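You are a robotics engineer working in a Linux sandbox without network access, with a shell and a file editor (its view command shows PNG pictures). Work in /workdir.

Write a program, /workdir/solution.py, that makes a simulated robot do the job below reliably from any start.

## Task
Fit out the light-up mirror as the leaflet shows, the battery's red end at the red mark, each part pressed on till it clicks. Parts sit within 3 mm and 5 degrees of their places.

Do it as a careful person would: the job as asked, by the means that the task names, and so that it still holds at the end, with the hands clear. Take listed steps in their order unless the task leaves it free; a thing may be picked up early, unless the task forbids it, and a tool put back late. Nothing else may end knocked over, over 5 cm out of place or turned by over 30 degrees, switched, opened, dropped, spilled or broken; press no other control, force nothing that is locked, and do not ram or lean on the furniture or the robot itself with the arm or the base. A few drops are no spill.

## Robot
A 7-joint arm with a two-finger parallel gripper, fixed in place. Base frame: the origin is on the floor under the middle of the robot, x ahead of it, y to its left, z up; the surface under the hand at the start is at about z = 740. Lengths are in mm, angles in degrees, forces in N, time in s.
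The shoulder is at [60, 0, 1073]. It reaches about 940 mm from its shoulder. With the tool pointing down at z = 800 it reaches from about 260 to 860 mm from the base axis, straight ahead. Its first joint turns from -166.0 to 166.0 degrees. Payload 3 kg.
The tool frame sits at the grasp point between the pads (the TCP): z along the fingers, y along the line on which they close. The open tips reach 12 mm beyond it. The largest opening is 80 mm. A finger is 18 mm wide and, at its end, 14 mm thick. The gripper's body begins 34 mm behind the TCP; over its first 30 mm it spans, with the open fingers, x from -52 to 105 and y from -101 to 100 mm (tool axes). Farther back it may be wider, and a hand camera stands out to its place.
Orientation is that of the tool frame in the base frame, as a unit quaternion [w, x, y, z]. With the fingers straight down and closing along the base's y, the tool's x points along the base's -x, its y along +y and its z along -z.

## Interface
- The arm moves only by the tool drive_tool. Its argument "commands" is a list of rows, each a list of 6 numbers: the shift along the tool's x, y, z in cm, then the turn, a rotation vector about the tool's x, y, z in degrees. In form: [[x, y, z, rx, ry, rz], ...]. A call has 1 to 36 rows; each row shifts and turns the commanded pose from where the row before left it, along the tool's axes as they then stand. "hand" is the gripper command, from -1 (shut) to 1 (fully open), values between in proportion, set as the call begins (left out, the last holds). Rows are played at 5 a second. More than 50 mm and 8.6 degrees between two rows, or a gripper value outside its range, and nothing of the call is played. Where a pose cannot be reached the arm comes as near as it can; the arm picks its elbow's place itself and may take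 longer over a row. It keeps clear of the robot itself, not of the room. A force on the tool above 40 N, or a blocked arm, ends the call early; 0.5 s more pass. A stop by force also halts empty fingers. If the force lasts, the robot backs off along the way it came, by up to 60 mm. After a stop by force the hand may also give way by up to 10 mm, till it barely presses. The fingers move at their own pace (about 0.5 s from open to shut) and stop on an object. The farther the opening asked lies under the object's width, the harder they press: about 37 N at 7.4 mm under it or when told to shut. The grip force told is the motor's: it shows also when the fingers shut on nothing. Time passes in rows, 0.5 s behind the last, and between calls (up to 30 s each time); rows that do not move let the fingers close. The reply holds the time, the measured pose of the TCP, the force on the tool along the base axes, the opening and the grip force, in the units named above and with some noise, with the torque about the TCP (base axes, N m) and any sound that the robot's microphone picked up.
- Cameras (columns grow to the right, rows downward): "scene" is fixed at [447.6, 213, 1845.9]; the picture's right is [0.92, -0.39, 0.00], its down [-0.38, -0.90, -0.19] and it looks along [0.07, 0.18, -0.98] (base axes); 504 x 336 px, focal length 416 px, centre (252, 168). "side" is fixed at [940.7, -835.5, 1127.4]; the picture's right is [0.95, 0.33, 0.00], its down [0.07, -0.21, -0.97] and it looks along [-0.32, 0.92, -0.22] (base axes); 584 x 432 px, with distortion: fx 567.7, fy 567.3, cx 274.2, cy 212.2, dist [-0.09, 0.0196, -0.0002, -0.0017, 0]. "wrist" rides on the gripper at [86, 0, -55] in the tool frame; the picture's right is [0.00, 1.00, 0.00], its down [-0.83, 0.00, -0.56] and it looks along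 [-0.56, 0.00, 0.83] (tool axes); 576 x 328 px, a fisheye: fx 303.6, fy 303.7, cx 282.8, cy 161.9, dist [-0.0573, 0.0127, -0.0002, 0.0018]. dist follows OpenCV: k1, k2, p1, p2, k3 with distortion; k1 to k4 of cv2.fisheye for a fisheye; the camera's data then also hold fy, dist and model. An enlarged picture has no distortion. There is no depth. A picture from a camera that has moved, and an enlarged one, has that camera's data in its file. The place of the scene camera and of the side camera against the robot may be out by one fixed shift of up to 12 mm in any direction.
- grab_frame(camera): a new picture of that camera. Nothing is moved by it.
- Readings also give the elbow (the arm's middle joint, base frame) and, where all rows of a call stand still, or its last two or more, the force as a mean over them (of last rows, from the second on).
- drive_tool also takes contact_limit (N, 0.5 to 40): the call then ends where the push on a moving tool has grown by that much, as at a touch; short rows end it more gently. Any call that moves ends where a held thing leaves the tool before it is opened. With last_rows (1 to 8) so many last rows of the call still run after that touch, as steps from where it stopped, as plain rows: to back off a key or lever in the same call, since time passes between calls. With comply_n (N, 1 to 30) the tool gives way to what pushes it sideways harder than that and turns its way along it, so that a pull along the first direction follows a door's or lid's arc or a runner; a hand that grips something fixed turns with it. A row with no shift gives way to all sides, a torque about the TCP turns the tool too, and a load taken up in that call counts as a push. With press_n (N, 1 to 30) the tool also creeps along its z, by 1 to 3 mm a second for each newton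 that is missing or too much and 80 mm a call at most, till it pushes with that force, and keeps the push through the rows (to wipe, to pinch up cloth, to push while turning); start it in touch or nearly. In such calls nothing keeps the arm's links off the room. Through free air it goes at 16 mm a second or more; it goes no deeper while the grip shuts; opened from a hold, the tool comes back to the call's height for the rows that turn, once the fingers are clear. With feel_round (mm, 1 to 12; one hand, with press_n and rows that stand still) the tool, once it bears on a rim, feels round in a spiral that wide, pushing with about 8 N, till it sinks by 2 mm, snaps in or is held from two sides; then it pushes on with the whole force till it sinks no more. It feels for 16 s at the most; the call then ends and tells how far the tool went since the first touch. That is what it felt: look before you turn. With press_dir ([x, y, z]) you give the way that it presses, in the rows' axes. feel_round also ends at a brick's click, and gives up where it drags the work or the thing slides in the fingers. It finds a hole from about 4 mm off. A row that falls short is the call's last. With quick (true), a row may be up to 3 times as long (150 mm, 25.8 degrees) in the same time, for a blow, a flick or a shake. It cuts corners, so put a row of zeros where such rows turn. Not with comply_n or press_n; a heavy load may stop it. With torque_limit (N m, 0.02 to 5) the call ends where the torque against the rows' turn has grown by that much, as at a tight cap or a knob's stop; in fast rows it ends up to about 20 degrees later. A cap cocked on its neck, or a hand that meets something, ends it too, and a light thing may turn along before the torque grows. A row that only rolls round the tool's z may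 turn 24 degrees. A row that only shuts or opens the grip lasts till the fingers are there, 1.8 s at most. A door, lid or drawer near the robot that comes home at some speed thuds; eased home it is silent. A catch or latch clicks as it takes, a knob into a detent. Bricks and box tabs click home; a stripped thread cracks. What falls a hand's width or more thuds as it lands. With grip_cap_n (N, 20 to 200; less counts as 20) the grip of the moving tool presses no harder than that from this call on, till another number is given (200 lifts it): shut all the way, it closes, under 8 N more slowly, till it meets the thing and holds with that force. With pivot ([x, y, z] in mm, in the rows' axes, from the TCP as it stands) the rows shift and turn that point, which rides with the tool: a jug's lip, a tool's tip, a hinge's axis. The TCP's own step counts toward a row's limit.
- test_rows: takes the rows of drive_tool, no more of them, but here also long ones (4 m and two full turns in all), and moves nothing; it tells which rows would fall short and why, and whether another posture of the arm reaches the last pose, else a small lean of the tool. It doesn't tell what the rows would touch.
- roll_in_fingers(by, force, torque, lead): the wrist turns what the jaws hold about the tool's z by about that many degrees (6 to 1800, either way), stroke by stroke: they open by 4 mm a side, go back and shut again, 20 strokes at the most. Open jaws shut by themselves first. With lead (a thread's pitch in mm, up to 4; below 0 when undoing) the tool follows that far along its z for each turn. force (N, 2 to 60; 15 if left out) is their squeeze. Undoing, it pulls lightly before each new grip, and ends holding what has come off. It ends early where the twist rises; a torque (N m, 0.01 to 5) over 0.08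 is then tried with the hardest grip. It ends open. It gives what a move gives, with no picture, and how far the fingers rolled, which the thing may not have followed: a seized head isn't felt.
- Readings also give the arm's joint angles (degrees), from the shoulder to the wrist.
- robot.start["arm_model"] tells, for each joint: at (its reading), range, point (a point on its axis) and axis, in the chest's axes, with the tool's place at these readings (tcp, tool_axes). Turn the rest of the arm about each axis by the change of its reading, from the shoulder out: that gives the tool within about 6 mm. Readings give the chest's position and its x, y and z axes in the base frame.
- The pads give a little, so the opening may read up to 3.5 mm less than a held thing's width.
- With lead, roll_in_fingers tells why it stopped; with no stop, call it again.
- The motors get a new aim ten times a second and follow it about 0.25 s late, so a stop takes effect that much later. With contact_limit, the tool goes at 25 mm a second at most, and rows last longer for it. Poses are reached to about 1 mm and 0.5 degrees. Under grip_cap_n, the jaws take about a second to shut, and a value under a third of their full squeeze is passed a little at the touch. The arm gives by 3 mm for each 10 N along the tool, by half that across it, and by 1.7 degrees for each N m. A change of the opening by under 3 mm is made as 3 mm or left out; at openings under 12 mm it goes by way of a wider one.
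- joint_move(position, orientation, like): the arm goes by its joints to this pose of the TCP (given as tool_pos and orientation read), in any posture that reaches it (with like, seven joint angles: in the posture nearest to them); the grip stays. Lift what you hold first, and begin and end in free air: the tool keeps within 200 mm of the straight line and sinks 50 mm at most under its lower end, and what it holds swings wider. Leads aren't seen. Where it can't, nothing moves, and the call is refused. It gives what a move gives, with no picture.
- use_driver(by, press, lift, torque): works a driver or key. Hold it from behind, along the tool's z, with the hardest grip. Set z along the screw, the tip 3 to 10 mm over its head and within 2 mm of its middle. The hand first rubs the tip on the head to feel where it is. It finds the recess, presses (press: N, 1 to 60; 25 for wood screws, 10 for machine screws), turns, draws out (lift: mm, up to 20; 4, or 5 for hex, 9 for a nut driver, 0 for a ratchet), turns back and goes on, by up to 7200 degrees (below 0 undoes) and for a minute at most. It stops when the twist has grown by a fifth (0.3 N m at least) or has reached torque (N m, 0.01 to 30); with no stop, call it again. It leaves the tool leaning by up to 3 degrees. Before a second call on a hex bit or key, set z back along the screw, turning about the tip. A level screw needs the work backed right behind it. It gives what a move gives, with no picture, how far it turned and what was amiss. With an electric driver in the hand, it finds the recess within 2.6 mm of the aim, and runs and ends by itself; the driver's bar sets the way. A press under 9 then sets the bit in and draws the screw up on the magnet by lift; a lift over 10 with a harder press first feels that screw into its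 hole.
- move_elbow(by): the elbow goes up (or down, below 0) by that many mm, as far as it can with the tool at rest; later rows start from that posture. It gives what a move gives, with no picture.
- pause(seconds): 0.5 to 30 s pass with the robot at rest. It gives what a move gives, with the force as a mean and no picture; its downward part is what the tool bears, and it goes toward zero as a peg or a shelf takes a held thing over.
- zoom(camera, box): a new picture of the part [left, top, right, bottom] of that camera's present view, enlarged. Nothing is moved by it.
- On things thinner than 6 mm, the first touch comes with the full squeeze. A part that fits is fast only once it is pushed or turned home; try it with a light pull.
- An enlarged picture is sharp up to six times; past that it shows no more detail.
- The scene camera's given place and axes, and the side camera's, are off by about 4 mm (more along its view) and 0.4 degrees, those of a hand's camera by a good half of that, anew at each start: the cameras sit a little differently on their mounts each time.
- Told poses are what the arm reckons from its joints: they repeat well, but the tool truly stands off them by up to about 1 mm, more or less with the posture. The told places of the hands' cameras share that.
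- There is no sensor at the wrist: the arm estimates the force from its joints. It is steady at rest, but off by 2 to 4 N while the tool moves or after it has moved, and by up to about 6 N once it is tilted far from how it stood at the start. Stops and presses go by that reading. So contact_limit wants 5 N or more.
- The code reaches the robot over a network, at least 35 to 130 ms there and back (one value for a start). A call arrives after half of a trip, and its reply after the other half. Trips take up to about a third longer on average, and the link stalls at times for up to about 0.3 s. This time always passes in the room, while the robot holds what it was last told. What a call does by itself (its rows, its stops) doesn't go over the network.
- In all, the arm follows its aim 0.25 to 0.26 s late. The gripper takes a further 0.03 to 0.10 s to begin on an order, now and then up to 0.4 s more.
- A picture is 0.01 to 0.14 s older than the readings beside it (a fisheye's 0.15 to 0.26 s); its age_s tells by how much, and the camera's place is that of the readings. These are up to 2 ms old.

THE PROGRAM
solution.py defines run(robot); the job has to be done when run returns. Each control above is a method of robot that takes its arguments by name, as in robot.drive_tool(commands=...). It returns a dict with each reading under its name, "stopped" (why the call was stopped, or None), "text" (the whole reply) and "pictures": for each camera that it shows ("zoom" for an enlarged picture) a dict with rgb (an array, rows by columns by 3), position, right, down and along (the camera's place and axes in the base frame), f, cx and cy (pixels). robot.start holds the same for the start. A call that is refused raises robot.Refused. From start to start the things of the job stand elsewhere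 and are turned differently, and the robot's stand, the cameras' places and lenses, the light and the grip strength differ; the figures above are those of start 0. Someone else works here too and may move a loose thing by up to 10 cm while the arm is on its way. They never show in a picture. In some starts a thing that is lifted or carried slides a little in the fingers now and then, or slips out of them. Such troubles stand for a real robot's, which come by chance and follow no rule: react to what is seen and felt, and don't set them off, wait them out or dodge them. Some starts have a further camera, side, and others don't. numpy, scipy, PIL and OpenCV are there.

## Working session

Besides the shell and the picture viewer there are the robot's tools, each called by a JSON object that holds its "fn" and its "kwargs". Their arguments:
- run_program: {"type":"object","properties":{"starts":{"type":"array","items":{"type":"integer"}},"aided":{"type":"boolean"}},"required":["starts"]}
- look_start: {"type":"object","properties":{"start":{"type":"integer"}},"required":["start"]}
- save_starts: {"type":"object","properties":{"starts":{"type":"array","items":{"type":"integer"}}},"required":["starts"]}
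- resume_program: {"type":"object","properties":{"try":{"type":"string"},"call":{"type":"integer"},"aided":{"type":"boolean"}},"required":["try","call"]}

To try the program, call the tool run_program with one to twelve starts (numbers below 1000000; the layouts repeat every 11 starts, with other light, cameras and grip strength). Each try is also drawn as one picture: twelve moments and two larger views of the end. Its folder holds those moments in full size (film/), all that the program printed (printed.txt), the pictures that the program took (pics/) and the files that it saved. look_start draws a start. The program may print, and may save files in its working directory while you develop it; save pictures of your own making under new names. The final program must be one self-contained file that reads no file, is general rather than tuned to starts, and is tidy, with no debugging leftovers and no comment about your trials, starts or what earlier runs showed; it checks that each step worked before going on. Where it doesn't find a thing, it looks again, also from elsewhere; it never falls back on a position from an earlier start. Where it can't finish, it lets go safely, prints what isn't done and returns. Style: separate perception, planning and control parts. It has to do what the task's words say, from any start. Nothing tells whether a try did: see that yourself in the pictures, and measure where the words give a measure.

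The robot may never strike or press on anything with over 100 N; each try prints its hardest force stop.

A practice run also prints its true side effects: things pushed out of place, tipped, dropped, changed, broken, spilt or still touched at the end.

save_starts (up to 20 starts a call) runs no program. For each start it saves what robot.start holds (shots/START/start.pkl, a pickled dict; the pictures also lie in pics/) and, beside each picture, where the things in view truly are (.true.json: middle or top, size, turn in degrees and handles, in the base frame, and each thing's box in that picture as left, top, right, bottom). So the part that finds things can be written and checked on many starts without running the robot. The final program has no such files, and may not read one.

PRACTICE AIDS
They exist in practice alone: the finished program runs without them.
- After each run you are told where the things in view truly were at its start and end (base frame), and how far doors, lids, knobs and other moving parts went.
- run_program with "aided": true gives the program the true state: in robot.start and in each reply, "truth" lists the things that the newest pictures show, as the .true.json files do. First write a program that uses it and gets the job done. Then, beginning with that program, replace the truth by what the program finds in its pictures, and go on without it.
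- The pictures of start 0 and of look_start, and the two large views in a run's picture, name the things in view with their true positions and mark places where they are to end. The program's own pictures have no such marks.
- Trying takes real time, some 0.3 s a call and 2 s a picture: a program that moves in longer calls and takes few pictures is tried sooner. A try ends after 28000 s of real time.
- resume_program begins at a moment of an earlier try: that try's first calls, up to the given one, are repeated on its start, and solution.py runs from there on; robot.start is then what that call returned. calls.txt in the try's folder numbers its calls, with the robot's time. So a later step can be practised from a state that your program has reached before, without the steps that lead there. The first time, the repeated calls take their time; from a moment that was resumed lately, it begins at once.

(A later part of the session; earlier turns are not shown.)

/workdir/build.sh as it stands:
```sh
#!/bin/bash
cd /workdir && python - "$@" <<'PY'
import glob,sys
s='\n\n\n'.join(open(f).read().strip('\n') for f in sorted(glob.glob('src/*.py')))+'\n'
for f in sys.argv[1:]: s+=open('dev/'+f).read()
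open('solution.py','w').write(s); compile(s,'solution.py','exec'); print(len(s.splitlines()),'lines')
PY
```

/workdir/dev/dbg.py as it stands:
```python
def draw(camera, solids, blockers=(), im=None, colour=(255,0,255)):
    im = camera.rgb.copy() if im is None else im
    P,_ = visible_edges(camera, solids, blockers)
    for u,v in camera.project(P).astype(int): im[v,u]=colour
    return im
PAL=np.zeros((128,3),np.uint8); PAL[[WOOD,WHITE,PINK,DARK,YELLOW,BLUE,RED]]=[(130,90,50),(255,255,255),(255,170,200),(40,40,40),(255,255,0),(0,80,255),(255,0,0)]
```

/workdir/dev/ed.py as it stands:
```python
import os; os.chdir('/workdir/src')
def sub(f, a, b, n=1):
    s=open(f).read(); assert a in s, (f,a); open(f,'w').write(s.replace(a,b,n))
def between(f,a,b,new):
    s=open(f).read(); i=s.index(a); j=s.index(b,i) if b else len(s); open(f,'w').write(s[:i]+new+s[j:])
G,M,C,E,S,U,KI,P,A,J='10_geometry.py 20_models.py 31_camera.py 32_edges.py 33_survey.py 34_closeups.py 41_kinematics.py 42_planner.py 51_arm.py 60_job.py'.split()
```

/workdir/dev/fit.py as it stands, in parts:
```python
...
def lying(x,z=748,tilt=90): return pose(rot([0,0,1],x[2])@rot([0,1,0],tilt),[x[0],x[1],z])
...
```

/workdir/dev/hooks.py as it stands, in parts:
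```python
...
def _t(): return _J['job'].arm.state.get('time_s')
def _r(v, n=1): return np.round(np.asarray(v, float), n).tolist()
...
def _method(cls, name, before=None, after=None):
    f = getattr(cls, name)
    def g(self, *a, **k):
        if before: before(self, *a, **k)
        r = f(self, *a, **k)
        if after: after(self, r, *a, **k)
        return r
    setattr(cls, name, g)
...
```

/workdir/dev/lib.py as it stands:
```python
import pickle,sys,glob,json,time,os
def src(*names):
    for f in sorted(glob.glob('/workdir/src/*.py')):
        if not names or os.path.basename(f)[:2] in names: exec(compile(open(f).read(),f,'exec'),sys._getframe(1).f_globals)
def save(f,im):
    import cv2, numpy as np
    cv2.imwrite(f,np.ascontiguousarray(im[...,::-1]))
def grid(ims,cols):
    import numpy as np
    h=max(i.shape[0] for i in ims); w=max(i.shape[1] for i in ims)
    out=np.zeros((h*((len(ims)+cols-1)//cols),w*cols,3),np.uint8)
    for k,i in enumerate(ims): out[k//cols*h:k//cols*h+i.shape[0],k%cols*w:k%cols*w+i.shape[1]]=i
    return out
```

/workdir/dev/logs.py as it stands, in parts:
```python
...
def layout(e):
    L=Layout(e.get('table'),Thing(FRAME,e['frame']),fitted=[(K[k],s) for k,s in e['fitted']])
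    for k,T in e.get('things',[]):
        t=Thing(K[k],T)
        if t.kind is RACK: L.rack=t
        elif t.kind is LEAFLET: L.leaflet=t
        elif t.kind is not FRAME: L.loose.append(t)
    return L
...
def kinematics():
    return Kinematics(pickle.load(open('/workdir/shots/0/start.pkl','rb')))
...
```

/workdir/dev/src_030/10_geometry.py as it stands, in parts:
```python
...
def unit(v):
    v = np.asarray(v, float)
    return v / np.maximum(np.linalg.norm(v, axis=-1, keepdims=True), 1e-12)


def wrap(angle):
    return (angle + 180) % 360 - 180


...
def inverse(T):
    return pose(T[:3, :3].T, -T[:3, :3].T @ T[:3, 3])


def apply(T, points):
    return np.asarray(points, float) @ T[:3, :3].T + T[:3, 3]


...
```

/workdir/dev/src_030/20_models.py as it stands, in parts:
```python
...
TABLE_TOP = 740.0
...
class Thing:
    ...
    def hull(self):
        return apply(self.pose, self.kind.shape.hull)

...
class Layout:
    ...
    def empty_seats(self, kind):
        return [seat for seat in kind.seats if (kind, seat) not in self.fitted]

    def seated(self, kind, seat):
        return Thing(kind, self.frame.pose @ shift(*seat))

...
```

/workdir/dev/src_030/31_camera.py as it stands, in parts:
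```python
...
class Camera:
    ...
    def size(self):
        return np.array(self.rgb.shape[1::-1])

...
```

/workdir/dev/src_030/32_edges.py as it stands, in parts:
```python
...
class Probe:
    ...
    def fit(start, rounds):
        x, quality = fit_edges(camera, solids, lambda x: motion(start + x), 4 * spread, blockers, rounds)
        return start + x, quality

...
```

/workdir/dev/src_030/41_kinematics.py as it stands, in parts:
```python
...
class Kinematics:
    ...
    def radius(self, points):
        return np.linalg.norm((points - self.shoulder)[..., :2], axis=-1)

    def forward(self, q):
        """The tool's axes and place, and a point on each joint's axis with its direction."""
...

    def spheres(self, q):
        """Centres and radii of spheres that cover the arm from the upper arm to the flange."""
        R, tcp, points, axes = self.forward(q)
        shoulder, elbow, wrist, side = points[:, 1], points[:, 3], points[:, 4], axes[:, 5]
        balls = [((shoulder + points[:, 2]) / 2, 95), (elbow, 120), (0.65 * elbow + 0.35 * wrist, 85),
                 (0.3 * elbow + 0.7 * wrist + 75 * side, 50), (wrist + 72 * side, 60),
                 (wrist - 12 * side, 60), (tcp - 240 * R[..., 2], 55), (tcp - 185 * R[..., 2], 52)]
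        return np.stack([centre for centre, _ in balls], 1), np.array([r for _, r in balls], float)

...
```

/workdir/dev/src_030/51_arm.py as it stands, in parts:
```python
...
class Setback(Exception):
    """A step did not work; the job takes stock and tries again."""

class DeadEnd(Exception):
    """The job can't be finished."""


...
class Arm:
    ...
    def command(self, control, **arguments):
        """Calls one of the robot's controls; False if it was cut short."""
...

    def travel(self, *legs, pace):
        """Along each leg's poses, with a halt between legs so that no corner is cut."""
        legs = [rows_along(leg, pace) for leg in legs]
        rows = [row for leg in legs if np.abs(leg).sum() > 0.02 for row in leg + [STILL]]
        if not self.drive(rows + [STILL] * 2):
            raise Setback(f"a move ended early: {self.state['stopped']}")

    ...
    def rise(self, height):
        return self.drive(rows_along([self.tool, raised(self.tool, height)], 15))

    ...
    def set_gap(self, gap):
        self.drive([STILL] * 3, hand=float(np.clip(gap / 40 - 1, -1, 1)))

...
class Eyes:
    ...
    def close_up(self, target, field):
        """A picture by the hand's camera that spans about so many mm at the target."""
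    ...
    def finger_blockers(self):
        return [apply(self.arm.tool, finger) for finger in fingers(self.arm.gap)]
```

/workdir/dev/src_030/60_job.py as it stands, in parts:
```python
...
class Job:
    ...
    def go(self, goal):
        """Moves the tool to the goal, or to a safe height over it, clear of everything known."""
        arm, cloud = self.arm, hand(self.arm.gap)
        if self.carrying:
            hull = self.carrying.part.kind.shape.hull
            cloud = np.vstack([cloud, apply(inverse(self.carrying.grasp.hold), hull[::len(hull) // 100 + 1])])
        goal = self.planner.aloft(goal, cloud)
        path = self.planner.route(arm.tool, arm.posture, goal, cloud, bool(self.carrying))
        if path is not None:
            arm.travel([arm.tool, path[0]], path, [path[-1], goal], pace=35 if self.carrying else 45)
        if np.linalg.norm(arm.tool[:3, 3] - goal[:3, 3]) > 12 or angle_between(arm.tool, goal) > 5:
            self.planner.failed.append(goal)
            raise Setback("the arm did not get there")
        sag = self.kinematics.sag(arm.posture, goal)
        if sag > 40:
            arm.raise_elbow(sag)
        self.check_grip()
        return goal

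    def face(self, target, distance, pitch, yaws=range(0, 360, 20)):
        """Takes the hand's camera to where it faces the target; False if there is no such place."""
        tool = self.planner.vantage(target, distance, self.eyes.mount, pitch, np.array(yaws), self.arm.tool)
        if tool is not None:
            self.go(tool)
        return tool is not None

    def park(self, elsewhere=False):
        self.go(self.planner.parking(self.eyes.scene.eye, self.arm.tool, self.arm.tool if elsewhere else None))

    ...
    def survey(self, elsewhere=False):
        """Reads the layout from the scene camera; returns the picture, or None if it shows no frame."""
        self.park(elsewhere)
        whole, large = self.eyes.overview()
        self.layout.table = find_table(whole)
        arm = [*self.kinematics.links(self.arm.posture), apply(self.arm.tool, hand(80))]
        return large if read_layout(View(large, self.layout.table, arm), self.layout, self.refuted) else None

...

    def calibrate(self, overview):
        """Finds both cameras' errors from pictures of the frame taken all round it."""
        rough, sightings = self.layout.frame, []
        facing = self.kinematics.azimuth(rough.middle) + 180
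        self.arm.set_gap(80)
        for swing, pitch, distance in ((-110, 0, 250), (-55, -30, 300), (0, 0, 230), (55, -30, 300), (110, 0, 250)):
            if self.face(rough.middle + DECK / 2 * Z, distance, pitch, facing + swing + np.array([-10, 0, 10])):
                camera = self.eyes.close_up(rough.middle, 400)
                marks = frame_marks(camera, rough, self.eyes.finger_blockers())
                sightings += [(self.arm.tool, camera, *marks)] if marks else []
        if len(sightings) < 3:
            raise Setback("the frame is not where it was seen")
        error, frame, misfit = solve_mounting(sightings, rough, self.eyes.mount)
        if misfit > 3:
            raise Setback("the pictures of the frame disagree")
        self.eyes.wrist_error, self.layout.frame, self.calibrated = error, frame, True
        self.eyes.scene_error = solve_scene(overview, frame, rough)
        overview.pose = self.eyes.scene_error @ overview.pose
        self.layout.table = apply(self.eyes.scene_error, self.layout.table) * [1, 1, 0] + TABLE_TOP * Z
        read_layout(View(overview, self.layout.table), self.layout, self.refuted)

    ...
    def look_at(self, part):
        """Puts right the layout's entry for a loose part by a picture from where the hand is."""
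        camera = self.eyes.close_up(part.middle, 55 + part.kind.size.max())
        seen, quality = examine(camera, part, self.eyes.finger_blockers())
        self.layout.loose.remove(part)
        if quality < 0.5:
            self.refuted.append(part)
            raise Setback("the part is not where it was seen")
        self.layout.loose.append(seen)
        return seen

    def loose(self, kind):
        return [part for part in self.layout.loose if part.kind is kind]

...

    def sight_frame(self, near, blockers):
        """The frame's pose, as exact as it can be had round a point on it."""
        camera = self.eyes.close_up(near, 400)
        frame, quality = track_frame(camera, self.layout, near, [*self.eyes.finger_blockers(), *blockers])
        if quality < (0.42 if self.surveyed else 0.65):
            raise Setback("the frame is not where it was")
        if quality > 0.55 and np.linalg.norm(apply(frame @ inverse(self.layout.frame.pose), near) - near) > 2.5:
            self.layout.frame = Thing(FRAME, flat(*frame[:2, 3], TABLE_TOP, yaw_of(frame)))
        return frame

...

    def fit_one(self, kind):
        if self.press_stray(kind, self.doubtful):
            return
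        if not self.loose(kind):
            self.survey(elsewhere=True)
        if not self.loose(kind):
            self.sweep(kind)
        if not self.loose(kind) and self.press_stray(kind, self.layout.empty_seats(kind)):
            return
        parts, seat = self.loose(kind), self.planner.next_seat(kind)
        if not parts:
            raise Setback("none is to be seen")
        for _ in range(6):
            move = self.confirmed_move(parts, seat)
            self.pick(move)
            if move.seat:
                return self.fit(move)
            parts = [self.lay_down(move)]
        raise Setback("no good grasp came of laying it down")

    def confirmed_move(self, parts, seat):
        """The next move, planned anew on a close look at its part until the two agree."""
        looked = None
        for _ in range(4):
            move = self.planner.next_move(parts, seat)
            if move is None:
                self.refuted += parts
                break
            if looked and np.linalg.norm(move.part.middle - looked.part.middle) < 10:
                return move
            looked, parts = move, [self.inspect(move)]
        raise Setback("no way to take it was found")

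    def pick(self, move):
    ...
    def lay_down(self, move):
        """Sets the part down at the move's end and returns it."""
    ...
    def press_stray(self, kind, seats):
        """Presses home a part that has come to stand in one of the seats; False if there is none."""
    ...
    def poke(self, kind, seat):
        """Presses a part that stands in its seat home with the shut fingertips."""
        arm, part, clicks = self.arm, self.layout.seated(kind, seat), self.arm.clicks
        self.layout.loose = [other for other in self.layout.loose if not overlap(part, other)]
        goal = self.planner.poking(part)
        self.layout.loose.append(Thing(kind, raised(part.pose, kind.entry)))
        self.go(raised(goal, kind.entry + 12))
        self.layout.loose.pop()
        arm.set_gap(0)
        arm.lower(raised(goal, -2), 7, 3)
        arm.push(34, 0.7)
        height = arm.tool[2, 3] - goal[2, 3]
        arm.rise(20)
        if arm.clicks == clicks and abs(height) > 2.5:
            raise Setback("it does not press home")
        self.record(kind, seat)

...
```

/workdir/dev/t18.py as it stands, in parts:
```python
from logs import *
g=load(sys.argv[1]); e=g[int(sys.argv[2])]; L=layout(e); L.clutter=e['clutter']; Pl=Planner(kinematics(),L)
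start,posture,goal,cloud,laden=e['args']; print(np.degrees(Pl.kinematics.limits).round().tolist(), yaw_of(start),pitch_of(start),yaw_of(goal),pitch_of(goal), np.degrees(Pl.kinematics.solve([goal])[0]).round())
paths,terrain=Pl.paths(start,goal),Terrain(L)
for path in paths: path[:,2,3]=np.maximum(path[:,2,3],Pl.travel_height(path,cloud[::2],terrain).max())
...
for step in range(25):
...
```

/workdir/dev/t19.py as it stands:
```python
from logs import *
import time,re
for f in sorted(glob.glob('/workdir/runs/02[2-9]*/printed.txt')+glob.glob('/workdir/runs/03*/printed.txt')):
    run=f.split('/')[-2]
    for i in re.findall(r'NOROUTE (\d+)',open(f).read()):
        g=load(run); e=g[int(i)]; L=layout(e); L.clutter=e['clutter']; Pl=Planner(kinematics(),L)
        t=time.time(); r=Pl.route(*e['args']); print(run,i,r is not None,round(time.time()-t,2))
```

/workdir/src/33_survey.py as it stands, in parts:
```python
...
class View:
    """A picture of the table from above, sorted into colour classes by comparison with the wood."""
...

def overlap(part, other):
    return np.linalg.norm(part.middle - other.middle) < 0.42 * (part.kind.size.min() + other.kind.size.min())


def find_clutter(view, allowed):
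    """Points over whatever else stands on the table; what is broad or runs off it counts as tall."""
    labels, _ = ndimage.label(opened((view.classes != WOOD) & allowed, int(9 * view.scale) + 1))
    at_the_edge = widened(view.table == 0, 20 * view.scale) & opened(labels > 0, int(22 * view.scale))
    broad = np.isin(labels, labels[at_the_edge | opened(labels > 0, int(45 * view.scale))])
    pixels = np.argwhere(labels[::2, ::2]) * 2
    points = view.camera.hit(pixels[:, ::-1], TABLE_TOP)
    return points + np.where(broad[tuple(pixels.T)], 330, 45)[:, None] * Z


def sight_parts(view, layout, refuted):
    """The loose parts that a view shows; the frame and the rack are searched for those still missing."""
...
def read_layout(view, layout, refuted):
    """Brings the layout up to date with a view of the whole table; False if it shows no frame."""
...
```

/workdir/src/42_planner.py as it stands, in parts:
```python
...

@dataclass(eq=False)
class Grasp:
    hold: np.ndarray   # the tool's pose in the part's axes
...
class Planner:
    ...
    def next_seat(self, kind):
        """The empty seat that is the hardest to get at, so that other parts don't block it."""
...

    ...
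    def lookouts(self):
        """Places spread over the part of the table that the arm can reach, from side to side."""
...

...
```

View /workdir/m1.png

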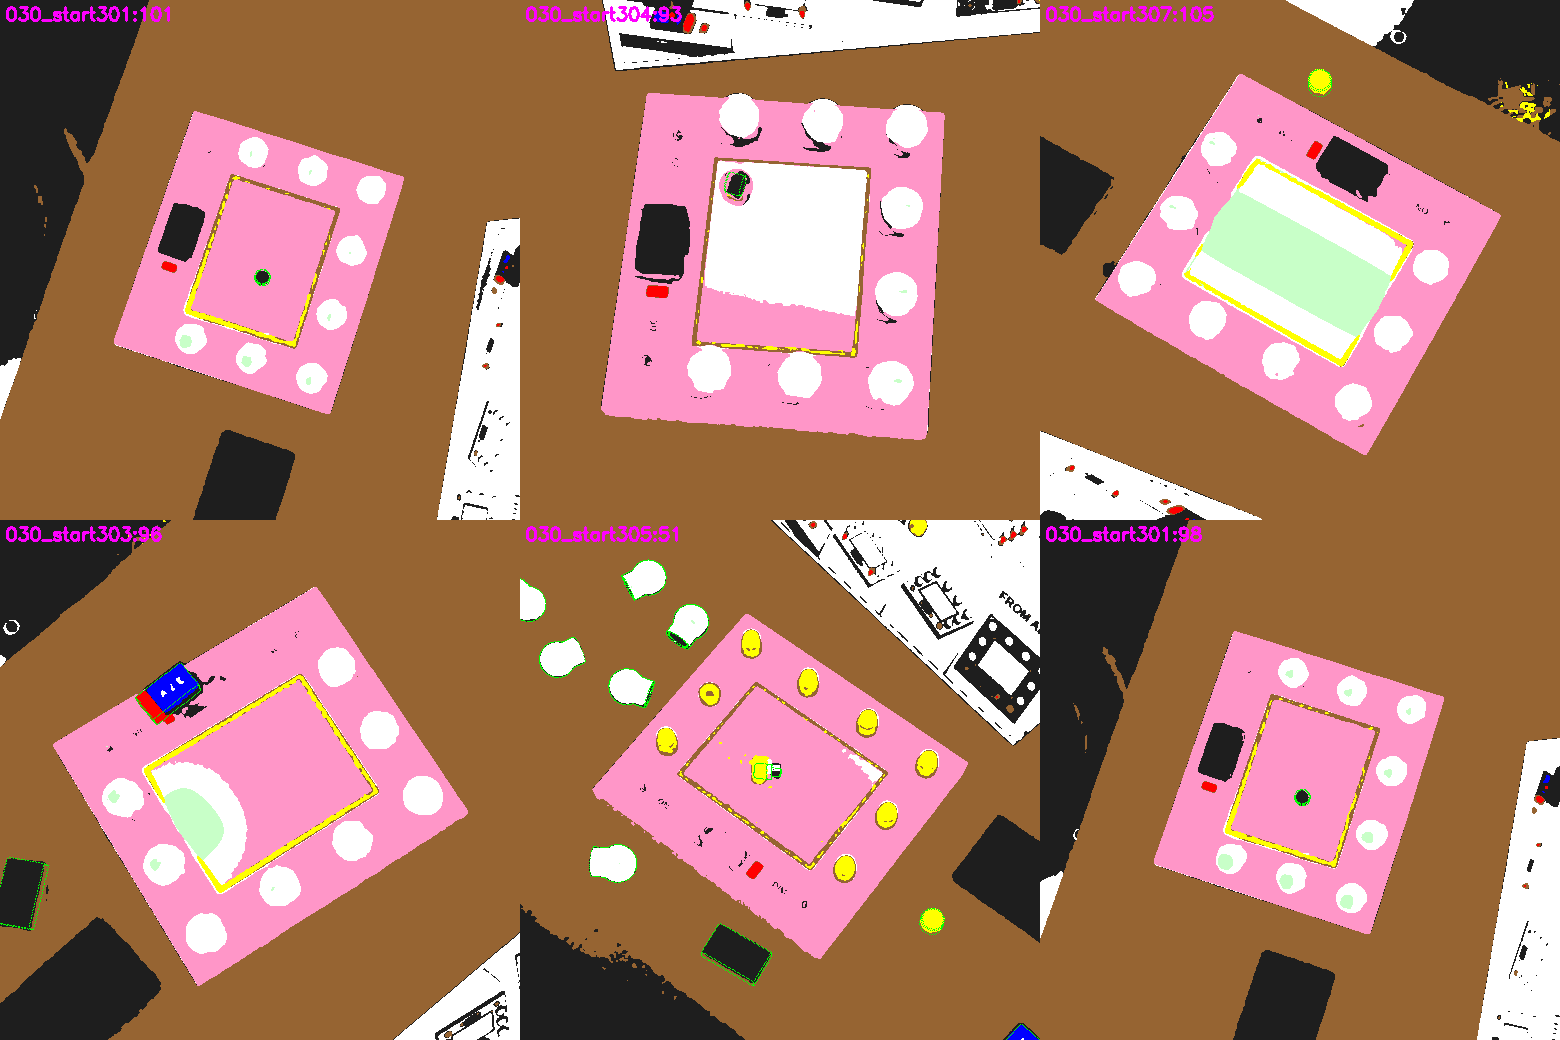

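```bash
cd /workdir/dev; head -20 e10.py | cut -c1-200; python - <<'E'
from logs import *
Kn=kinematics(); print(np.degrees(Kn.limits).round().tolist())
for q4 in (95,100,105,110):
    R,p,_,_=Kn.forward(np.radians([[146,0,-115,q4,0,180-q4,-149],[31,0,0,q4,0,180-q4,-149]])); print(q4,p.round(),Kn.radius(p).round(),R[:,:,2].round(2).tolist())
E
grep -n 'zoom\|move_elbow' ../runs/030_start302/calls.txt | awk '$2>1215 && $2<1240' | head -8
```

```text
def run(robot):
    robot.start['pictures'] = {n: robot.grab_frame(camera=n)['pictures'][n] for n in ('scene', 'wrist')}
    job = Job(robot)
    print(job.arm.state['joint angles'], job.kinematics.sag(job.arm.posture, job.arm.tool))
    for i in range(2):
        job.park()
        print(job.arm.state['joint angles'], job.kinematics.sag(job.arm.posture, job.arm.tool), job.arm.state['time_s'])
    print(job.arm.state['text'])
[[-164.0, 164.0], [-99.0, 99.0], [-164.0, 164.0], [6.0, 174.0], [-164.0, 164.0], [-33.0, 179.0], [-209.0, 119.0]]
95 [[ 540.  289. 1231.]
 [ 540.  289. 1231.]] [560. 560.] [[0.0, -0.0, -1.0], [-0.0, -0.0, -1.0]]
100 [[ 543.  290. 1197.]
 [ 543.  290. 1197.]] [563. 563.] [[0.0, -0.0, -1.0], [-0.0, -0.0, -1.0]]
105 [[ 542.  290. 1162.]
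 [ 542.  290. 1162.]] [563. 563.] [[0.0, -0.0, -1.0], [-0.0, -0.0, -1.0]]
110 [[ 540.  288. 1128.]
 [ 540.  288. 1128.]] [560. 560.] [[0.0, -0.0, -1.0], [-0.0, -0.0, -1.0]]
575:575 1220.6 s move_elbow
576:576 1220.8 s zoom
577:577 1221.2 s zoom
583:583 1235.1 s zoom
584:584 1235.3 s zoom
585:585 1235.4 s zoom
586:586 1235.6 s zoom
587:587 1235.7 s zoom
```

```bash
cd /workdir/dev; python - <<'E'
from ed import *
sub(KI,'''    def spheres(self, q):''','''    def untwisting(self, q):
        """Tool poses and postures that free an upper arm which has turned back to front; none if it hasn't.

        The upper arm stands upright, with the tool high over the table, and there turns about itself.
        """
        base, _, twist, *_, roll = np.degrees(q)
        postures = np.radians([[base, 0, twist, 105, 0, 75, roll], [wrap(base + twist), 0, 0, 105, 0, 75, roll]])
        tools = map(pose, *self.forward(postures)[:2])
        return list(zip(tools, postures)) if abs(twist) > 100 else []

    def spheres(self, q):''')
sub(A,'''    def travel(self, *legs, pace):''','''    def take_posture(self, tool, posture):
        x, y, z, w = Rotation.from_matrix(tool[:3, :3]).as_quat().tolist()
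        self.command(self.robot.joint_move, position=tool[:3, 3].tolist(), orientation=[w, x, y, z],
                     like=np.degrees(posture).tolist())

    def travel(self, *legs, pace):''')
sub(A,'''class DeadEnd(Exception):''','''class Refuted(Setback):
    """A part that was sighted is not there, or can't be taken."""


class DeadEnd(Exception):''')
sub(J,'''apply(inverse(self.carrying.grasp.hold), hull[::len(hull) // 100 + 1])])
''','''apply(inverse(self.carrying.grasp.hold), hull[::len(hull) // 100 + 1])])
        else:
            self.untwist()
''')
sub(J,'''    def face(self, target''','''    def untwist(self):
        """Frees a twisted arm by its joints, well above everything."""
        arm = self.arm
        if self.kinematics.untwisting(arm.posture):
            arm.rise(max(0.0, TABLE_TOP + 330 - arm.tool[2, 3]))
        with suppress(Setback):
            for tool, posture in self.kinematics.untwisting(arm.posture):
                arm.take_posture(tool, posture)

    def face(self, target''')
between(J,'''        return large if read_layout(''','''    def calibrate(''','''        self.surveyed = read_layout(View(large, self.layout.table, arm), self.layout, self.refuted)
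        return large if self.surveyed else None

    def take_stock(self):
        picture = self.survey() or self.survey(elsewhere=True)
        if picture is None:
            raise Setback("the frame is not to be seen")
        if not self.calibrated:
            self.calibrate(picture)

''')
sub(J,'raise Setback("the part is not where it was seen")','raise Refuted("the part is not where it was seen")')
between(J,'''    def loose(self, kind):''','''    def sight_frame(''','''    def sightings(self, kind):
        """Loose parts of the kind: those known, those that new surveys show, those that the hand's camera finds."""
        yield self.layout.lying(kind)
        for elsewhere in (False, True):
            self.survey(elsewhere)
            yield self.layout.lying(kind)
        for spot in self.planner.lookouts():
            self.arm.set_gap(80)
            if self.face(spot, 330, -30):
                view = View(self.eyes.close_up(spot, 500), self.layout.table, self.eyes.finger_blockers())
                parts = [part for part in sight_parts(view, self.layout, self.refuted) if part.kind is kind]
                self.layout.add(parts)
                yield parts

''')
between(J,'''    def fit_one(self, kind):''','''    def confirmed_move(''','''    def fit_one(self, kind):
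        if self.press_stray(kind, self.doubtful):
            return
        seat = self.planner.next_seat(kind)
        move = self.first_move(kind, seat)
        if move is None:
            if self.press_stray(kind, self.layout.empty_seats(kind)):
                return
            raise Setback("none that can be taken is to be seen")
        for _ in range(6):
            self.pick(move)
            if move.seat:
                return self.fit(move)
            move = self.confirmed_move([self.lay_down(move)], seat)
        raise Setback("no good grasp came of laying it down")

    def first_move(self, kind, seat):
        """Searches ever more widely until a close look bears out a part; None if none does."""
        for parts in filter(None, self.sightings(kind)):
            try:
                return self.confirmed_move(parts, seat)
            except Refuted as reason:
                print(f"{kind.name}: {reason}")
        return None

''')
sub(J,'raise Setback("no way to take it was found")','raise Refuted("no way to take it was found")')
sub(M,'''    def seated(self, kind, seat):''','''    def lying(self, kind):
        return [part for part in self.loose if part.kind is kind]

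    def forget(self, parts):
        """Drops the loose parts that were thought to lie where these do."""
        self.loose = [other for other in self.loose if not any(overlap(part, other) for part in parts)]

    def seated(self, kind, seat):''')
sub(J,'''                self.layout.add(parts)
''','''                self.layout.forget(parts)
                self.layout.loose += parts
''')
sub(J,'''        self.layout.loose = [other for other in self.layout.loose if not overlap(part, other)]
''','''        self.layout.forget([part])
''')
between(S,'def overlap(part, other):','def find_clutter','')
sub(M,'''@dataclass
class Layout:''','''def overlap(part, other):
    return np.linalg.norm(part.middle - other.middle) < 0.42 * (part.kind.size.min() + other.kind.size.min())


@dataclass
class Layout:''')
E
cat >> hooks.py <<'E'
_method(Arm, 'take_posture', before=lambda self, T, q: print('  UNTWIST', _t(), self.state['joint angles'], self.state['tool_pos'], '->', _r(np.degrees(q), 0)), after=lambda self, r, T, q: print('     ', _t(), self.state['joint angles'], self.state['tool_pos'], self.state['stopped']))
_method(Planner, 'lookouts', before=lambda self: print('  SWEEP', _t()))
E
cat > e11.py <<'E'

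def run(robot):
    robot.start['pictures'] = {n: robot.grab_frame(camera=n)['pictures'][n] for n in ('scene', 'wrist')}
    job = Job(robot)
    take = job.arm.take_posture
    def loud(T, q):
        try: take(T, q)
        except Setback as e: print('REFUSED', e); raise
    job.arm.take_posture = loud
    print(job.arm.state['joint angles'], job.kinematics.untwisting(job.arm.posture)[0][0][:3, 3])
    job.untwist()
    print(job.arm.state['text'])
    job.park()
    print(job.arm.state['joint angles'])
E
cd ..; ./build.sh hooks.py e11.py
```

```text
2075 lines
```

{"fn": "resume_program", "kwargs": {"try": "030_start302", "call": 575}}

```text
start 302: the program ran to its end; ended at 1234 s after 5 calls; force stops 0; side effects: none; picture: runs/031_start302/film.png
truly, at the start (base frame, mm): mirror frame middle [461.0, 399.0, 759.0], turned -142.0 degrees; plug-in lamp middle [814.0, 137.0, 748.0], turned 6.0 degrees; frosted globe middle [74.0, 689.0, 758.0], turned 166.0 degrees; plug-in lamp middle [479.0, 18.0, 748.0], turned 13.0 degrees; frosted globe middle [264.0, 571.0, 758.0], turned -159.0 degrees; plug-in lamp middle [577.0, 159.0, 748.0], turned 31.0 degrees; frosted globe middle [212.0, 479.0, 758.0], turned -167.0 degrees; plug-in lamp middle [398.0, 121.0, 748.0], turned 13.0 degrees; frosted globe middle [156.0, 387.0, 758.0], turned 66.0 degrees; plug-in lamp middle [665.0, 18.0, 748.0], turned -32.0 degrees; frosted globe middle [152.0, 611.0, 758.0], turned -29.0 degrees; plug-in lamp middle [570.0, -7.0, 748.0], turned 92.0 degrees; frosted globe middle [396.0, 754.0, 758.0], turned -114.0 degrees; plug-in lamp middle [530.0, 179.0, 748.0], turned 162.0 degrees; frosted globe middle [351.0, 600.0, 758.0], turned 34.0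 degrees; plug-in lamp middle [498.0, 124.0, 748.0], turned 86.0 degrees
truly, at the end (base frame, mm): mirror frame middle [461.0, 400.0, 759.0], turned -143.0 degrees; plug-in lamp middle [429.0, 250.0, 782.0], turned 25.0 degrees; frosted globe middle [74.0, 689.0, 758.0], turned 166.0 degrees; plug-in lamp middle [525.0, 507.0, 782.0], turned -24.0 degrees; frosted globe middle [251.0, 599.0, 758.0], turned 88.0 degrees; plug-in lamp middle [491.0, 297.0, 782.0], turned 23.0 degrees; frosted globe middle [212.0, 479.0, 758.0], turned -167.0 degrees; plug-in lamp middle [614.0, 391.0, 782.0], turned -7.0 degrees; frosted globe middle [156.0, 387.0, 758.0], turned 66.0 degrees; plug-in lamp middle [553.0, 344.0, 782.0], turned 8.0 degrees; frosted globe middle [152.0, 611.0, 758.0], turned -29.0 degrees; plug-in lamp middle [569.0, 449.0, 782.0], turned -7.0 degrees; frosted globe middle [396.0, 754.0, 758.0], turned -114.0 degrees; plug-in lamp middle [385.0, 308.0, 782.0], turned -38.0 degrees; frosted globe middle [341.0, 366.0, 789.0], turned -127.0 degrees; plug-in lamp middle [341.0, 366.0, 782.0], turned 63.0 degrees
[145.5, -13.8, -114.9, 145.4, -24.8, 31.1, -148.6] [ 544.19328913  286.39492656 1162.34469501]
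time_s: 1224.4
tool_pos: [437.1, 252.4, 1069.9]
orientation: [0.001, 0.985, 0.175, 0.001]
wrist_force: [1.3, 0.4, 2.4]
moment: [0.01, 0.04, -0.01]
finger_gap: 60.3
grip_force: 0.1
joint angles: [93.2, -28.3, -54.3, 135.1, -25.4, 64.6, -146.2]
elbow: [133.0, -104.0, 1374.0]
joints allow a turn about the tool's z of: [280.0, -90.0]
chest position: [0.0, -0.2, 1073.0]
chest axes: [[1.0, 0.0, 0.0], [0.0, 1.0, 0.0001], [0.0, -0.0001, 1.0]]
[-0.3, -28.1, -39.2, 149.2, -21.1, 55.3, 61.3]
```

{"fn": "resume_program", "kwargs": {"try": "030_start302", "call": 588}}

```text
start 302: the program ran to its end; ended at 1253 s after 9 calls; force stops 0; side effects: none; picture: runs/032_start302/film.png
truly, at the start (base frame, mm): mirror frame middle [461.0, 399.0, 759.0], turned -142.0 degrees; plug-in lamp middle [814.0, 137.0, 748.0], turned 6.0 degrees; frosted globe middle [74.0, 689.0, 758.0], turned 166.0 degrees; plug-in lamp middle [479.0, 18.0, 748.0], turned 13.0 degrees; frosted globe middle [264.0, 571.0, 758.0], turned -159.0 degrees; plug-in lamp middle [577.0, 159.0, 748.0], turned 31.0 degrees; frosted globe middle [212.0, 479.0, 758.0], turned -167.0 degrees; plug-in lamp middle [398.0, 121.0, 748.0], turned 13.0 degrees; frosted globe middle [156.0, 387.0, 758.0], turned 66.0 degrees; plug-in lamp middle [665.0, 18.0, 748.0], turned -32.0 degrees; frosted globe middle [152.0, 611.0, 758.0], turned -29.0 degrees; plug-in lamp middle [570.0, -7.0, 748.0], turned 92.0 degrees; frosted globe middle [396.0, 754.0, 758.0], turned -114.0 degrees; plug-in lamp middle [530.0, 179.0, 748.0], turned 162.0 degrees; frosted globe middle [351.0, 600.0, 758.0], turned 34.0 degrees; plug-in lamp middle [498.0, 124.0, 748.0], turned 86.0 degrees
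truly, at the end (base frame, mm): mirror frame middle [461.0, 400.0, 759.0], turned -143.0 degrees; plug-in lamp middle [429.0, 250.0, 782.0], turned 25.0 degrees; frosted globe middle [74.0, 689.0, 758.0], turned 166.0 degrees; plug-in lamp middle [525.0, 507.0, 782.0], turned -24.0 degrees; frosted globe middle [251.0, 599.0, 758.0], turned 88.0 degrees; plug-in lamp middle [491.0, 297.0, 782.0], turned 23.0 degrees; frosted globe middle [212.0, 479.0, 758.0], turned -167.0 degrees; plug-in lamp middle [614.0, 391.0, 782.0], turned -7.0 degrees; frosted globe middle [156.0, 387.0, 758.0], turned 66.0 degrees; plug-in lamp middle [553.0, 344.0, 782.0], turned 8.0 degrees; frosted globe middle [152.0, 611.0, 758.0], turned -29.0 degrees; plug-in lamp middle [569.0, 449.0, 782.0], turned -7.0 degrees; frosted globe middle [396.0, 754.0, 758.0], turned -114.0 degrees; plug-in lamp middle [385.0, 308.0, 782.0], turned -38.0 degrees; frosted globe middle [341.0, 366.0, 789.0], turned -127.0 degrees; frosted globe middle [66.0, 510.0, 758.0], turned -132.0 degrees
[84.8, 36.1, -126.9, 147.8, 32.6, 60.5, 19.4] [ 477.57851914 -377.33798039 1162.31719428]
  UNTWIST 1237.9 [86.0, 39.4, -131.8, 143.3, 30.3, 68.8, 19.8] [365.1, -257.5, 1069.9] -> [86.0, 0.0, -132.0, 105.0, 0.0, 75.0, 20.0]
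      1239.8 [79.8, 0.2, -125.7, 105.2, 0.2, 74.8, 19.7] [452.1, -403.1, 1162.0] None
  UNTWIST 1239.8 [79.8, 0.2, -125.7, 105.2, 0.2, 74.8, 19.7] [452.1, -403.1, 1162.0] -> [-46.0, 0.0, 0.0, 105.0, 0.0, 75.0, 20.0]
      1244.1 [79.8, 0.3, -125.7, 105.3, 0.3, 74.7, 19.7] [452.2, -403.0, 1162.1] None
time_s: 1244.1
tool_pos: [452.2, -403.0, 1162.1]
orientation: [0.001, 0.542, 0.84, 0.0]
wrist_force: [0.5, 0.5, 1.5]
moment: [-0.06, 0.11, -0.17]
finger_gap: 64.4
grip_force: 0.1
joint angles: [79.8, 0.3, -125.7, 105.3, 0.3, 74.7, 19.7]
elbow: [118.0, -58.1, 1389.1]
chest position: [0.0, -0.1, 1073.0]
chest axes: [[1.0, 0.0, 0.0], [0.0, 1.0, 0.0], [0.0, 0.0, 1.0]]
  UNTWIST 1245.0 [79.8, 0.3, -125.7, 105.3, 0.3, 74.7, 19.7] [452.2, -403.0, 1162.1] -> [80.0, 0.0, -126.0, 105.0, 0.0, 75.0, 20.0]
      1246.2 [79.7, 0.2, -125.7, 105.2, 0.2, 74.7, 19.6] [451.6, -404.0, 1162.1] None
  UNTWIST 1246.2 [79.7, 0.2, -125.7, 105.2, 0.2, 74.7, 19.6] [451.6, -404.0, 1162.1] -> [-46.0, 0.0, 0.0, 105.0, 0.0, 75.0, 20.0]
      1250.3 [79.7, 0.2, -125.7, 105.2, 0.2, 74.7, 19.6] [451.6, -403.9, 1162.1] None
[83.7, 31.0, -134.8, 148.7, 25.6, 56.9, 24.9]
```

```bash
cd /workdir/dev; cat > t46.py <<'E'
from logs import *
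Kn=kinematics()
def dev(a,b):
    R,p,_,_=Kn.forward(np.linspace(a,b,30)); d=unit(p[-1]-p[0]); off=np.linalg.norm(np.cross(p-p[0],d),axis=1).max()
    return 'off %.0f sink %.0f zmin %.0f rmax %.0f len %.0f'%(off,min(p[0,2],p[-1,2])-p[:,2].min(),p[:,2].min(),Kn.radius(p).max(),np.linalg.norm(p[-1]-p[0]))
for q in ([86,39,-132,143,30,69,20],[135,28,-156,145,12,63,35],[-144,-60,164,62,42,92,-145],[-102,-42,128,129,-36,31,-53],[159,-53,-157,76,-22,56,-69],[-149,42,122,148,-39,63,75]):
    for lean,q4 in ((15,100),(20,95)):
        s=np.sign(q[1]); A=np.radians([q[0],lean*s,q[2],q4,0,180-q4,q[6]]); B=np.radians([wrap(q[0]+q[2]),lean*s,0,q4,0,180-q4-lean*s,q[6]])
        print(q[:4],lean,'|',dev(np.radians(q),A),'|',dev(A,B))
E
python t46.py
```

```text
[86, 39, -132, 143] 15 | off 23 sink 0 zmin 1071 rmax 534 len 257 | off 16 sink 0 zmin 1062 rmax 632 len 251
[86, 39, -132, 143] 20 | off 27 sink 0 zmin 1071 rmax 512 len 300 | off 28 sink 0 zmin 1047 rmax 656 len 341
[135, 28, -156, 145] 15 | off 17 sink 0 zmin 1066 rmax 518 len 288 | off 28 sink 0 zmin 1062 rmax 632 len 288
[135, 28, -156, 145] 20 | off 28 sink 0 zmin 1066 rmax 485 len 343 | off 49 sink 0 zmin 1047 rmax 656 len 391
[-144, -60, 164, 62] 15 | off 19 sink 0 zmin 835 rmax 679 len 289 | off 38 sink 0 zmin 1052 rmax 576 len 280
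[-144, -60, 164, 62] 20 | off 14 sink 0 zmin 835 rmax 679 len 275 | off 64 sink 0 zmin 1037 rmax 581 len 376
[-102, -42, 128, 129] 15 | off 32 sink 0 zmin 824 rmax 585 len 306 | off 34 sink 0 zmin 1103 rmax 576 len 236
[-102, -42, 128, 129] 20 | off 35 sink 0 zmin 824 rmax 591 len 311 | off 56 sink 0 zmin 1103 rmax 581 len 319
[159, -53, -157, 76] 15 | off 19 sink 0 zmin 840 rmax 738 len 280 | off 37 sink 0 zmin 1058 rmax 576 len 275
[159, -53, -157, 76] 20 | off 14 sink 0 zmin 840 rmax 738 len 266 | off 63 sink 0 zmin 1045 rmax 581 len 369
[-149, 42, 122, 148] 15 | off 36 sink 0 zmin 1019 rmax 542 len 289 | off 12 sink 0 zmin 1062 rmax 632 len 229
[-149, 42, 122, 148] 20 | off 40 sink 0 zmin 1019 rmax 526 len 331 | off 21 sink 0 zmin 1047 rmax 656 len 313
```

```bash
cd /workdir/dev; python - <<'E'
from ed import *
sub(KI,'''        The upper arm stands upright, with the tool high over the table, and there turns about itself.
''','''        With the tool high over the table, the upper arm leans a little and swings the elbow round.
''')
sub(KI,'[[base, 0, twist, 105, 0, 75, roll], [wrap(base + twist), 0, 0, 105, 0, 75, roll]]','[[base, -15, twist, 92, 0, 88, roll], [wrap(base + twist), -15, 0, 115, 0, 80, roll]]')
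E
cat > t46.py <<'E'
from logs import *
Kn=kinematics()
def dev(a,b):
    R,p,_,_=Kn.forward(np.linspace(a,b,30)); d=unit(p[-1]-p[0]); off=np.linalg.norm(np.cross(p-p[0],d),axis=1).max()
    return 'off %.0f sink %.0f z %.0f..%.0f rmax %.0f len %.0f'%(off,min(p[0,2],p[-1,2])-p[:,2].min(),p[0,2],p[-1,2],Kn.radius(p).max(),np.linalg.norm(p[-1]-p[0]))
for q in ([86,39,-132,143,30,69,20],[135,28,-156,145,12,63,35],[-144,-60,164,62,42,92,-145],[-102,-42,128,129,-36,31,-53],[159,-53,-157,76,-22,56,-69],[-149,42,122,148,-39,63,75],[150,10,-101,160,30,20,100]):
    (_,A),(_,B)=Kn.untwisting(np.radians(q)); print(q[:4],'|',dev(np.radians(q),A),'|',dev(A,B))
E
python t46.py; cd ..; ./build.sh hooks.py e11.py
```

```text
[86, 39, -132, 143] | off 47 sink 0 z 1071..1149 rmax 580 len 208 | off 38 sink 0 z 1149..1207 rmax 580 len 119
[135, 28, -156, 145] | off 26 sink 0 z 1066..1113 rmax 583 len 196 | off 33 sink 0 z 1113..1207 rmax 583 len 141
[-144, -60, 164, 62] | off 20 sink 0 z 835..1107 rmax 679 len 328 | off 31 sink 1 z 1107..1207 rmax 584 len 146
[-102, -42, 128, 129] | off 43 sink 0 z 824..1156 rmax 597 len 360 | off 39 sink 0 z 1156..1207 rmax 579 len 115
[159, -53, -157, 76] | off 22 sink 0 z 840..1112 rmax 738 len 319 | off 33 sink 0 z 1112..1207 rmax 584 len 142
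[-149, 42, 122, 148] | off 68 sink 0 z 1019..1169 rmax 577 len 238 | off 39 sink 0 z 1169..1207 rmax 577 len 110
[150, 10, -101, 160] | off 95 sink 0 z 866..1218 rmax 568 len 395 | off 38 sink 0 z 1218..1207 rmax 567 len 97
2075 lines
```

{"fn": "resume_program", "kwargs": {"try": "030_start302", "call": 588}}

```text
start 302: the program ran to its end; ended at 1247 s after 6 calls; force stops 0; side effects: none; picture: runs/033_start302/film.png
truly, at the start (base frame, mm): mirror frame middle [461.0, 399.0, 759.0], turned -142.0 degrees; plug-in lamp middle [814.0, 137.0, 748.0], turned 6.0 degrees; frosted globe middle [74.0, 689.0, 758.0], turned 166.0 degrees; plug-in lamp middle [479.0, 18.0, 748.0], turned 13.0 degrees; frosted globe middle [264.0, 571.0, 758.0], turned -159.0 degrees; plug-in lamp middle [577.0, 159.0, 748.0], turned 31.0 degrees; frosted globe middle [212.0, 479.0, 758.0], turned -167.0 degrees; plug-in lamp middle [398.0, 121.0, 748.0], turned 13.0 degrees; frosted globe middle [156.0, 387.0, 758.0], turned 66.0 degrees; plug-in lamp middle [665.0, 18.0, 748.0], turned -32.0 degrees; frosted globe middle [152.0, 611.0, 758.0], turned -29.0 degrees; plug-in lamp middle [570.0, -7.0, 748.0], turned 92.0 degrees; frosted globe middle [396.0, 754.0, 758.0], turned -114.0 degrees; plug-in lamp middle [530.0, 179.0, 748.0], turned 162.0 degrees; frosted globe middle [351.0, 600.0, 758.0], turned 34.0 degrees; plug-in lamp middle [498.0, 124.0, 748.0], turned 86.0 degrees
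truly, at the end (base frame, mm): mirror frame middle [461.0, 400.0, 759.0], turned -143.0 degrees; plug-in lamp middle [429.0, 250.0, 782.0], turned 25.0 degrees; frosted globe middle [74.0, 689.0, 758.0], turned 166.0 degrees; plug-in lamp middle [525.0, 507.0, 782.0], turned -24.0 degrees; frosted globe middle [251.0, 599.0, 758.0], turned 88.0 degrees; plug-in lamp middle [491.0, 297.0, 782.0], turned 23.0 degrees; frosted globe middle [212.0, 479.0, 758.0], turned -167.0 degrees; plug-in lamp middle [614.0, 391.0, 782.0], turned -7.0 degrees; frosted globe middle [156.0, 387.0, 758.0], turned 66.0 degrees; plug-in lamp middle [553.0, 344.0, 782.0], turned 8.0 degrees; frosted globe middle [152.0, 611.0, 758.0], turned -29.0 degrees; plug-in lamp middle [569.0, 449.0, 782.0], turned -7.0 degrees; frosted globe middle [396.0, 754.0, 758.0], turned -114.0 degrees; plug-in lamp middle [385.0, 308.0, 782.0], turned -38.0 degrees; frosted globe middle [341.0, 366.0, 789.0], turned -127.0 degrees; frosted globe middle [66.0, 510.0, 758.0], turned -132.0 degrees
[84.8, 36.1, -126.9, 147.8, 32.6, 60.5, 19.4] [ 470.25861634 -408.11651406 1158.44417419]
  UNTWIST 1237.9 [85.9, 39.4, -131.8, 143.4, 30.4, 68.7, 19.8] [365.0, -257.4, 1069.7] -> [86.0, -15.0, -132.0, 92.0, 0.0, 88.0, 20.0]
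      1240.3 [81.1, -16.5, -125.8, 92.1, -2.0, 87.9, 21.2] [445.6, -433.3, 1149.0] None
  UNTWIST 1240.3 [81.1, -16.5, -125.8, 92.1, -2.0, 87.9, 21.2] [445.6, -433.3, 1149.0] -> [-46.0, -15.0, 0.0, 115.0, 0.0, 80.0, 20.0]
      1244.7 [-44.1, -15.1, -1.7, 115.1, -0.2, 79.8, 20.0] [392.6, -344.0, 1206.8] None
time_s: 1244.7
tool_pos: [392.6, -344.0, 1206.8]
orientation: [0.001, 0.542, 0.84, 0.002]
wrist_force: [1.1, -0.6, 2.4]
moment: [0.18, 0.16, 0.02]
finger_gap: 64.4
grip_force: 0.0
joint angles: [-44.1, -15.1, -1.7, 115.1, -0.2, 79.8, 20.0]
elbow: [57.0, -0.0, 1399.8]
chest position: [0.0, -0.1, 1073.0]
chest axes: [[1.0, 0.0, 0.0], [0.0, 1.0, 0.0], [0.0, 0.0, 1.0]]
[-48.9, -22.1, -1.0, 149.6, -1.0, 52.7, 45.9]
```

```bash
cd /workdir/dev; python t19.py 2>&1 | tail -30; python t18.py 030_start307 104 | head -30
```

```text
022_start13 58 True 0.21
022_start16 36 False 0.2
022_start9 79 True 0.25
022_start9 84 True 0.25
027_start4 34 False 0.2
027_start4 39 False 0.2
028_start206 66 True 0.21
028_start207 69 False 0.21
028_start208 80 True 0.25
030_start302 74 False 0.2
030_start302 76 False 0.2
030_start302 78 False 0.2
030_start302 80 False 0.2
030_start302 82 False 0.2
030_start302 84 False 0.2
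030_start302 86 False 0.2
030_start303 18 False 0.2
030_start305 14 False 0.24
030_start307 104 False 0.2
[[-164.0, 164.0], [-99.0, 99.0], [-164.0, 164.0], [6.0, 174.0], [-164.0, 164.0], [-33.0, 179.0], [-209.0, 119.0]] 89.67600867739155 0.24334893907443086 -135.0 -0.0 [[ 84. -22.   6. 150.   3.  52.  43.]]
xxxxxxxxxxxxxxxxxxxxxxxxx 1020 [ 159.  -94.  -65.  145.  -72.  109. -204.]
xxxxxxxxxxxxxxxxxxxxxxxxx 1020 [ 159.  -94.  -65.  145.  -72.  109. -204.]
x........................ 1020 [ 77. -23.  13. 150.   6.  52.  40.]
x........................ 1020 [ 77. -23.  13. 150.   6.  52.  40.]
xxxxxxxxxxxxxxxxxxxxxxxxx 1020 [ 159.  -94.  -65.  145.  -72.  109. -204.]
xxxxxxxxxxxxxxxxxxxxxxxxx 1020 [ 159.  -94.  -65.  145.  -72.  109. -204.]
x........................ 1020 [ 78. -23.  12. 150.   6.  52.  40.]
x........................ 1020 [ 78. -23.  12. 150.   6.  52.  40.]
xxxxxxxxxxxxxxxxxxxxxxxxx 1020 [   3.   94.  116.  144.  -78.  114. -204.]
xxxxxxxxxxxxxxxxxxxxxxxxx 1020 [   3.   94.  116.  144.  -78.  114. -204.]
x........................ 1020 [ 80. -22.  10. 150.   5.  52.  41.]
x........................ 1020 [ 80. -22.  10. 150.   5.  52.  41.]
xxxxx..........xxxxxxxxxx 1020 [ 159.  -94.  -65.  145.  -71.  109. -204.]
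xxxxx..........xxxxxxxxxx 1020 [ 159.  -94.  -65.  145.  -71.  109. -204.]
xxxxx.................... 1020 [ 77. -23.  13. 150.   6.  53.  40.]
xxxxx.................... 1020 [ 77. -23.  13. 150.   6.  53.  40.]
xxxxx..........xxxxxxxxxx 1020 [ 159.  -94.  -65.  145.  -71.  109. -204.]
xxxxx..........xxxxxxxxxx 1020 [ 159.  -94.  -65.  145.  -71.  109. -204.]
xxxxx.................... 1020 [ 76. -23.  13. 150.   6.  53.  40.]
xxxxx.................... 1020 [ 76. -23.  13. 150.   6.  53.  40.]
xx.............xxxxxxxxxx 1020 [ 159.  -94.  -65.  145.  -71.  108. -204.]
xx.............xxxxxxxxxx 1020 [ 159.  -94.  -65.  145.  -71.  108. -204.]
xx....................... 1020 [ 79. -22.  11. 150.   5.  52.  41.]
xx....................... 1020 [ 79. -22.  11. 150.   5.  52.  41.]
xxxxxxxxxxxxxxxxxxxxxxxxx 1020 [   3.   94.  116.  144.  -78.  114. -204.]
xxxxxxxxxxxxxxxxxxxxxxxxx 1020 [   3.   94.  116.  144.  -78.  114. -204.]
x........................ 1020 [ 79. -22.  10. 150.   5.  52.  41.]
x........................ 1020 [ 79. -22.  10. 150.   5.  52.  41.]
xxxxxxxxxxxxxxxxxxxxxxxxx 1020 [   3.   94.  116.  144.  -78.  114. -204.]
```

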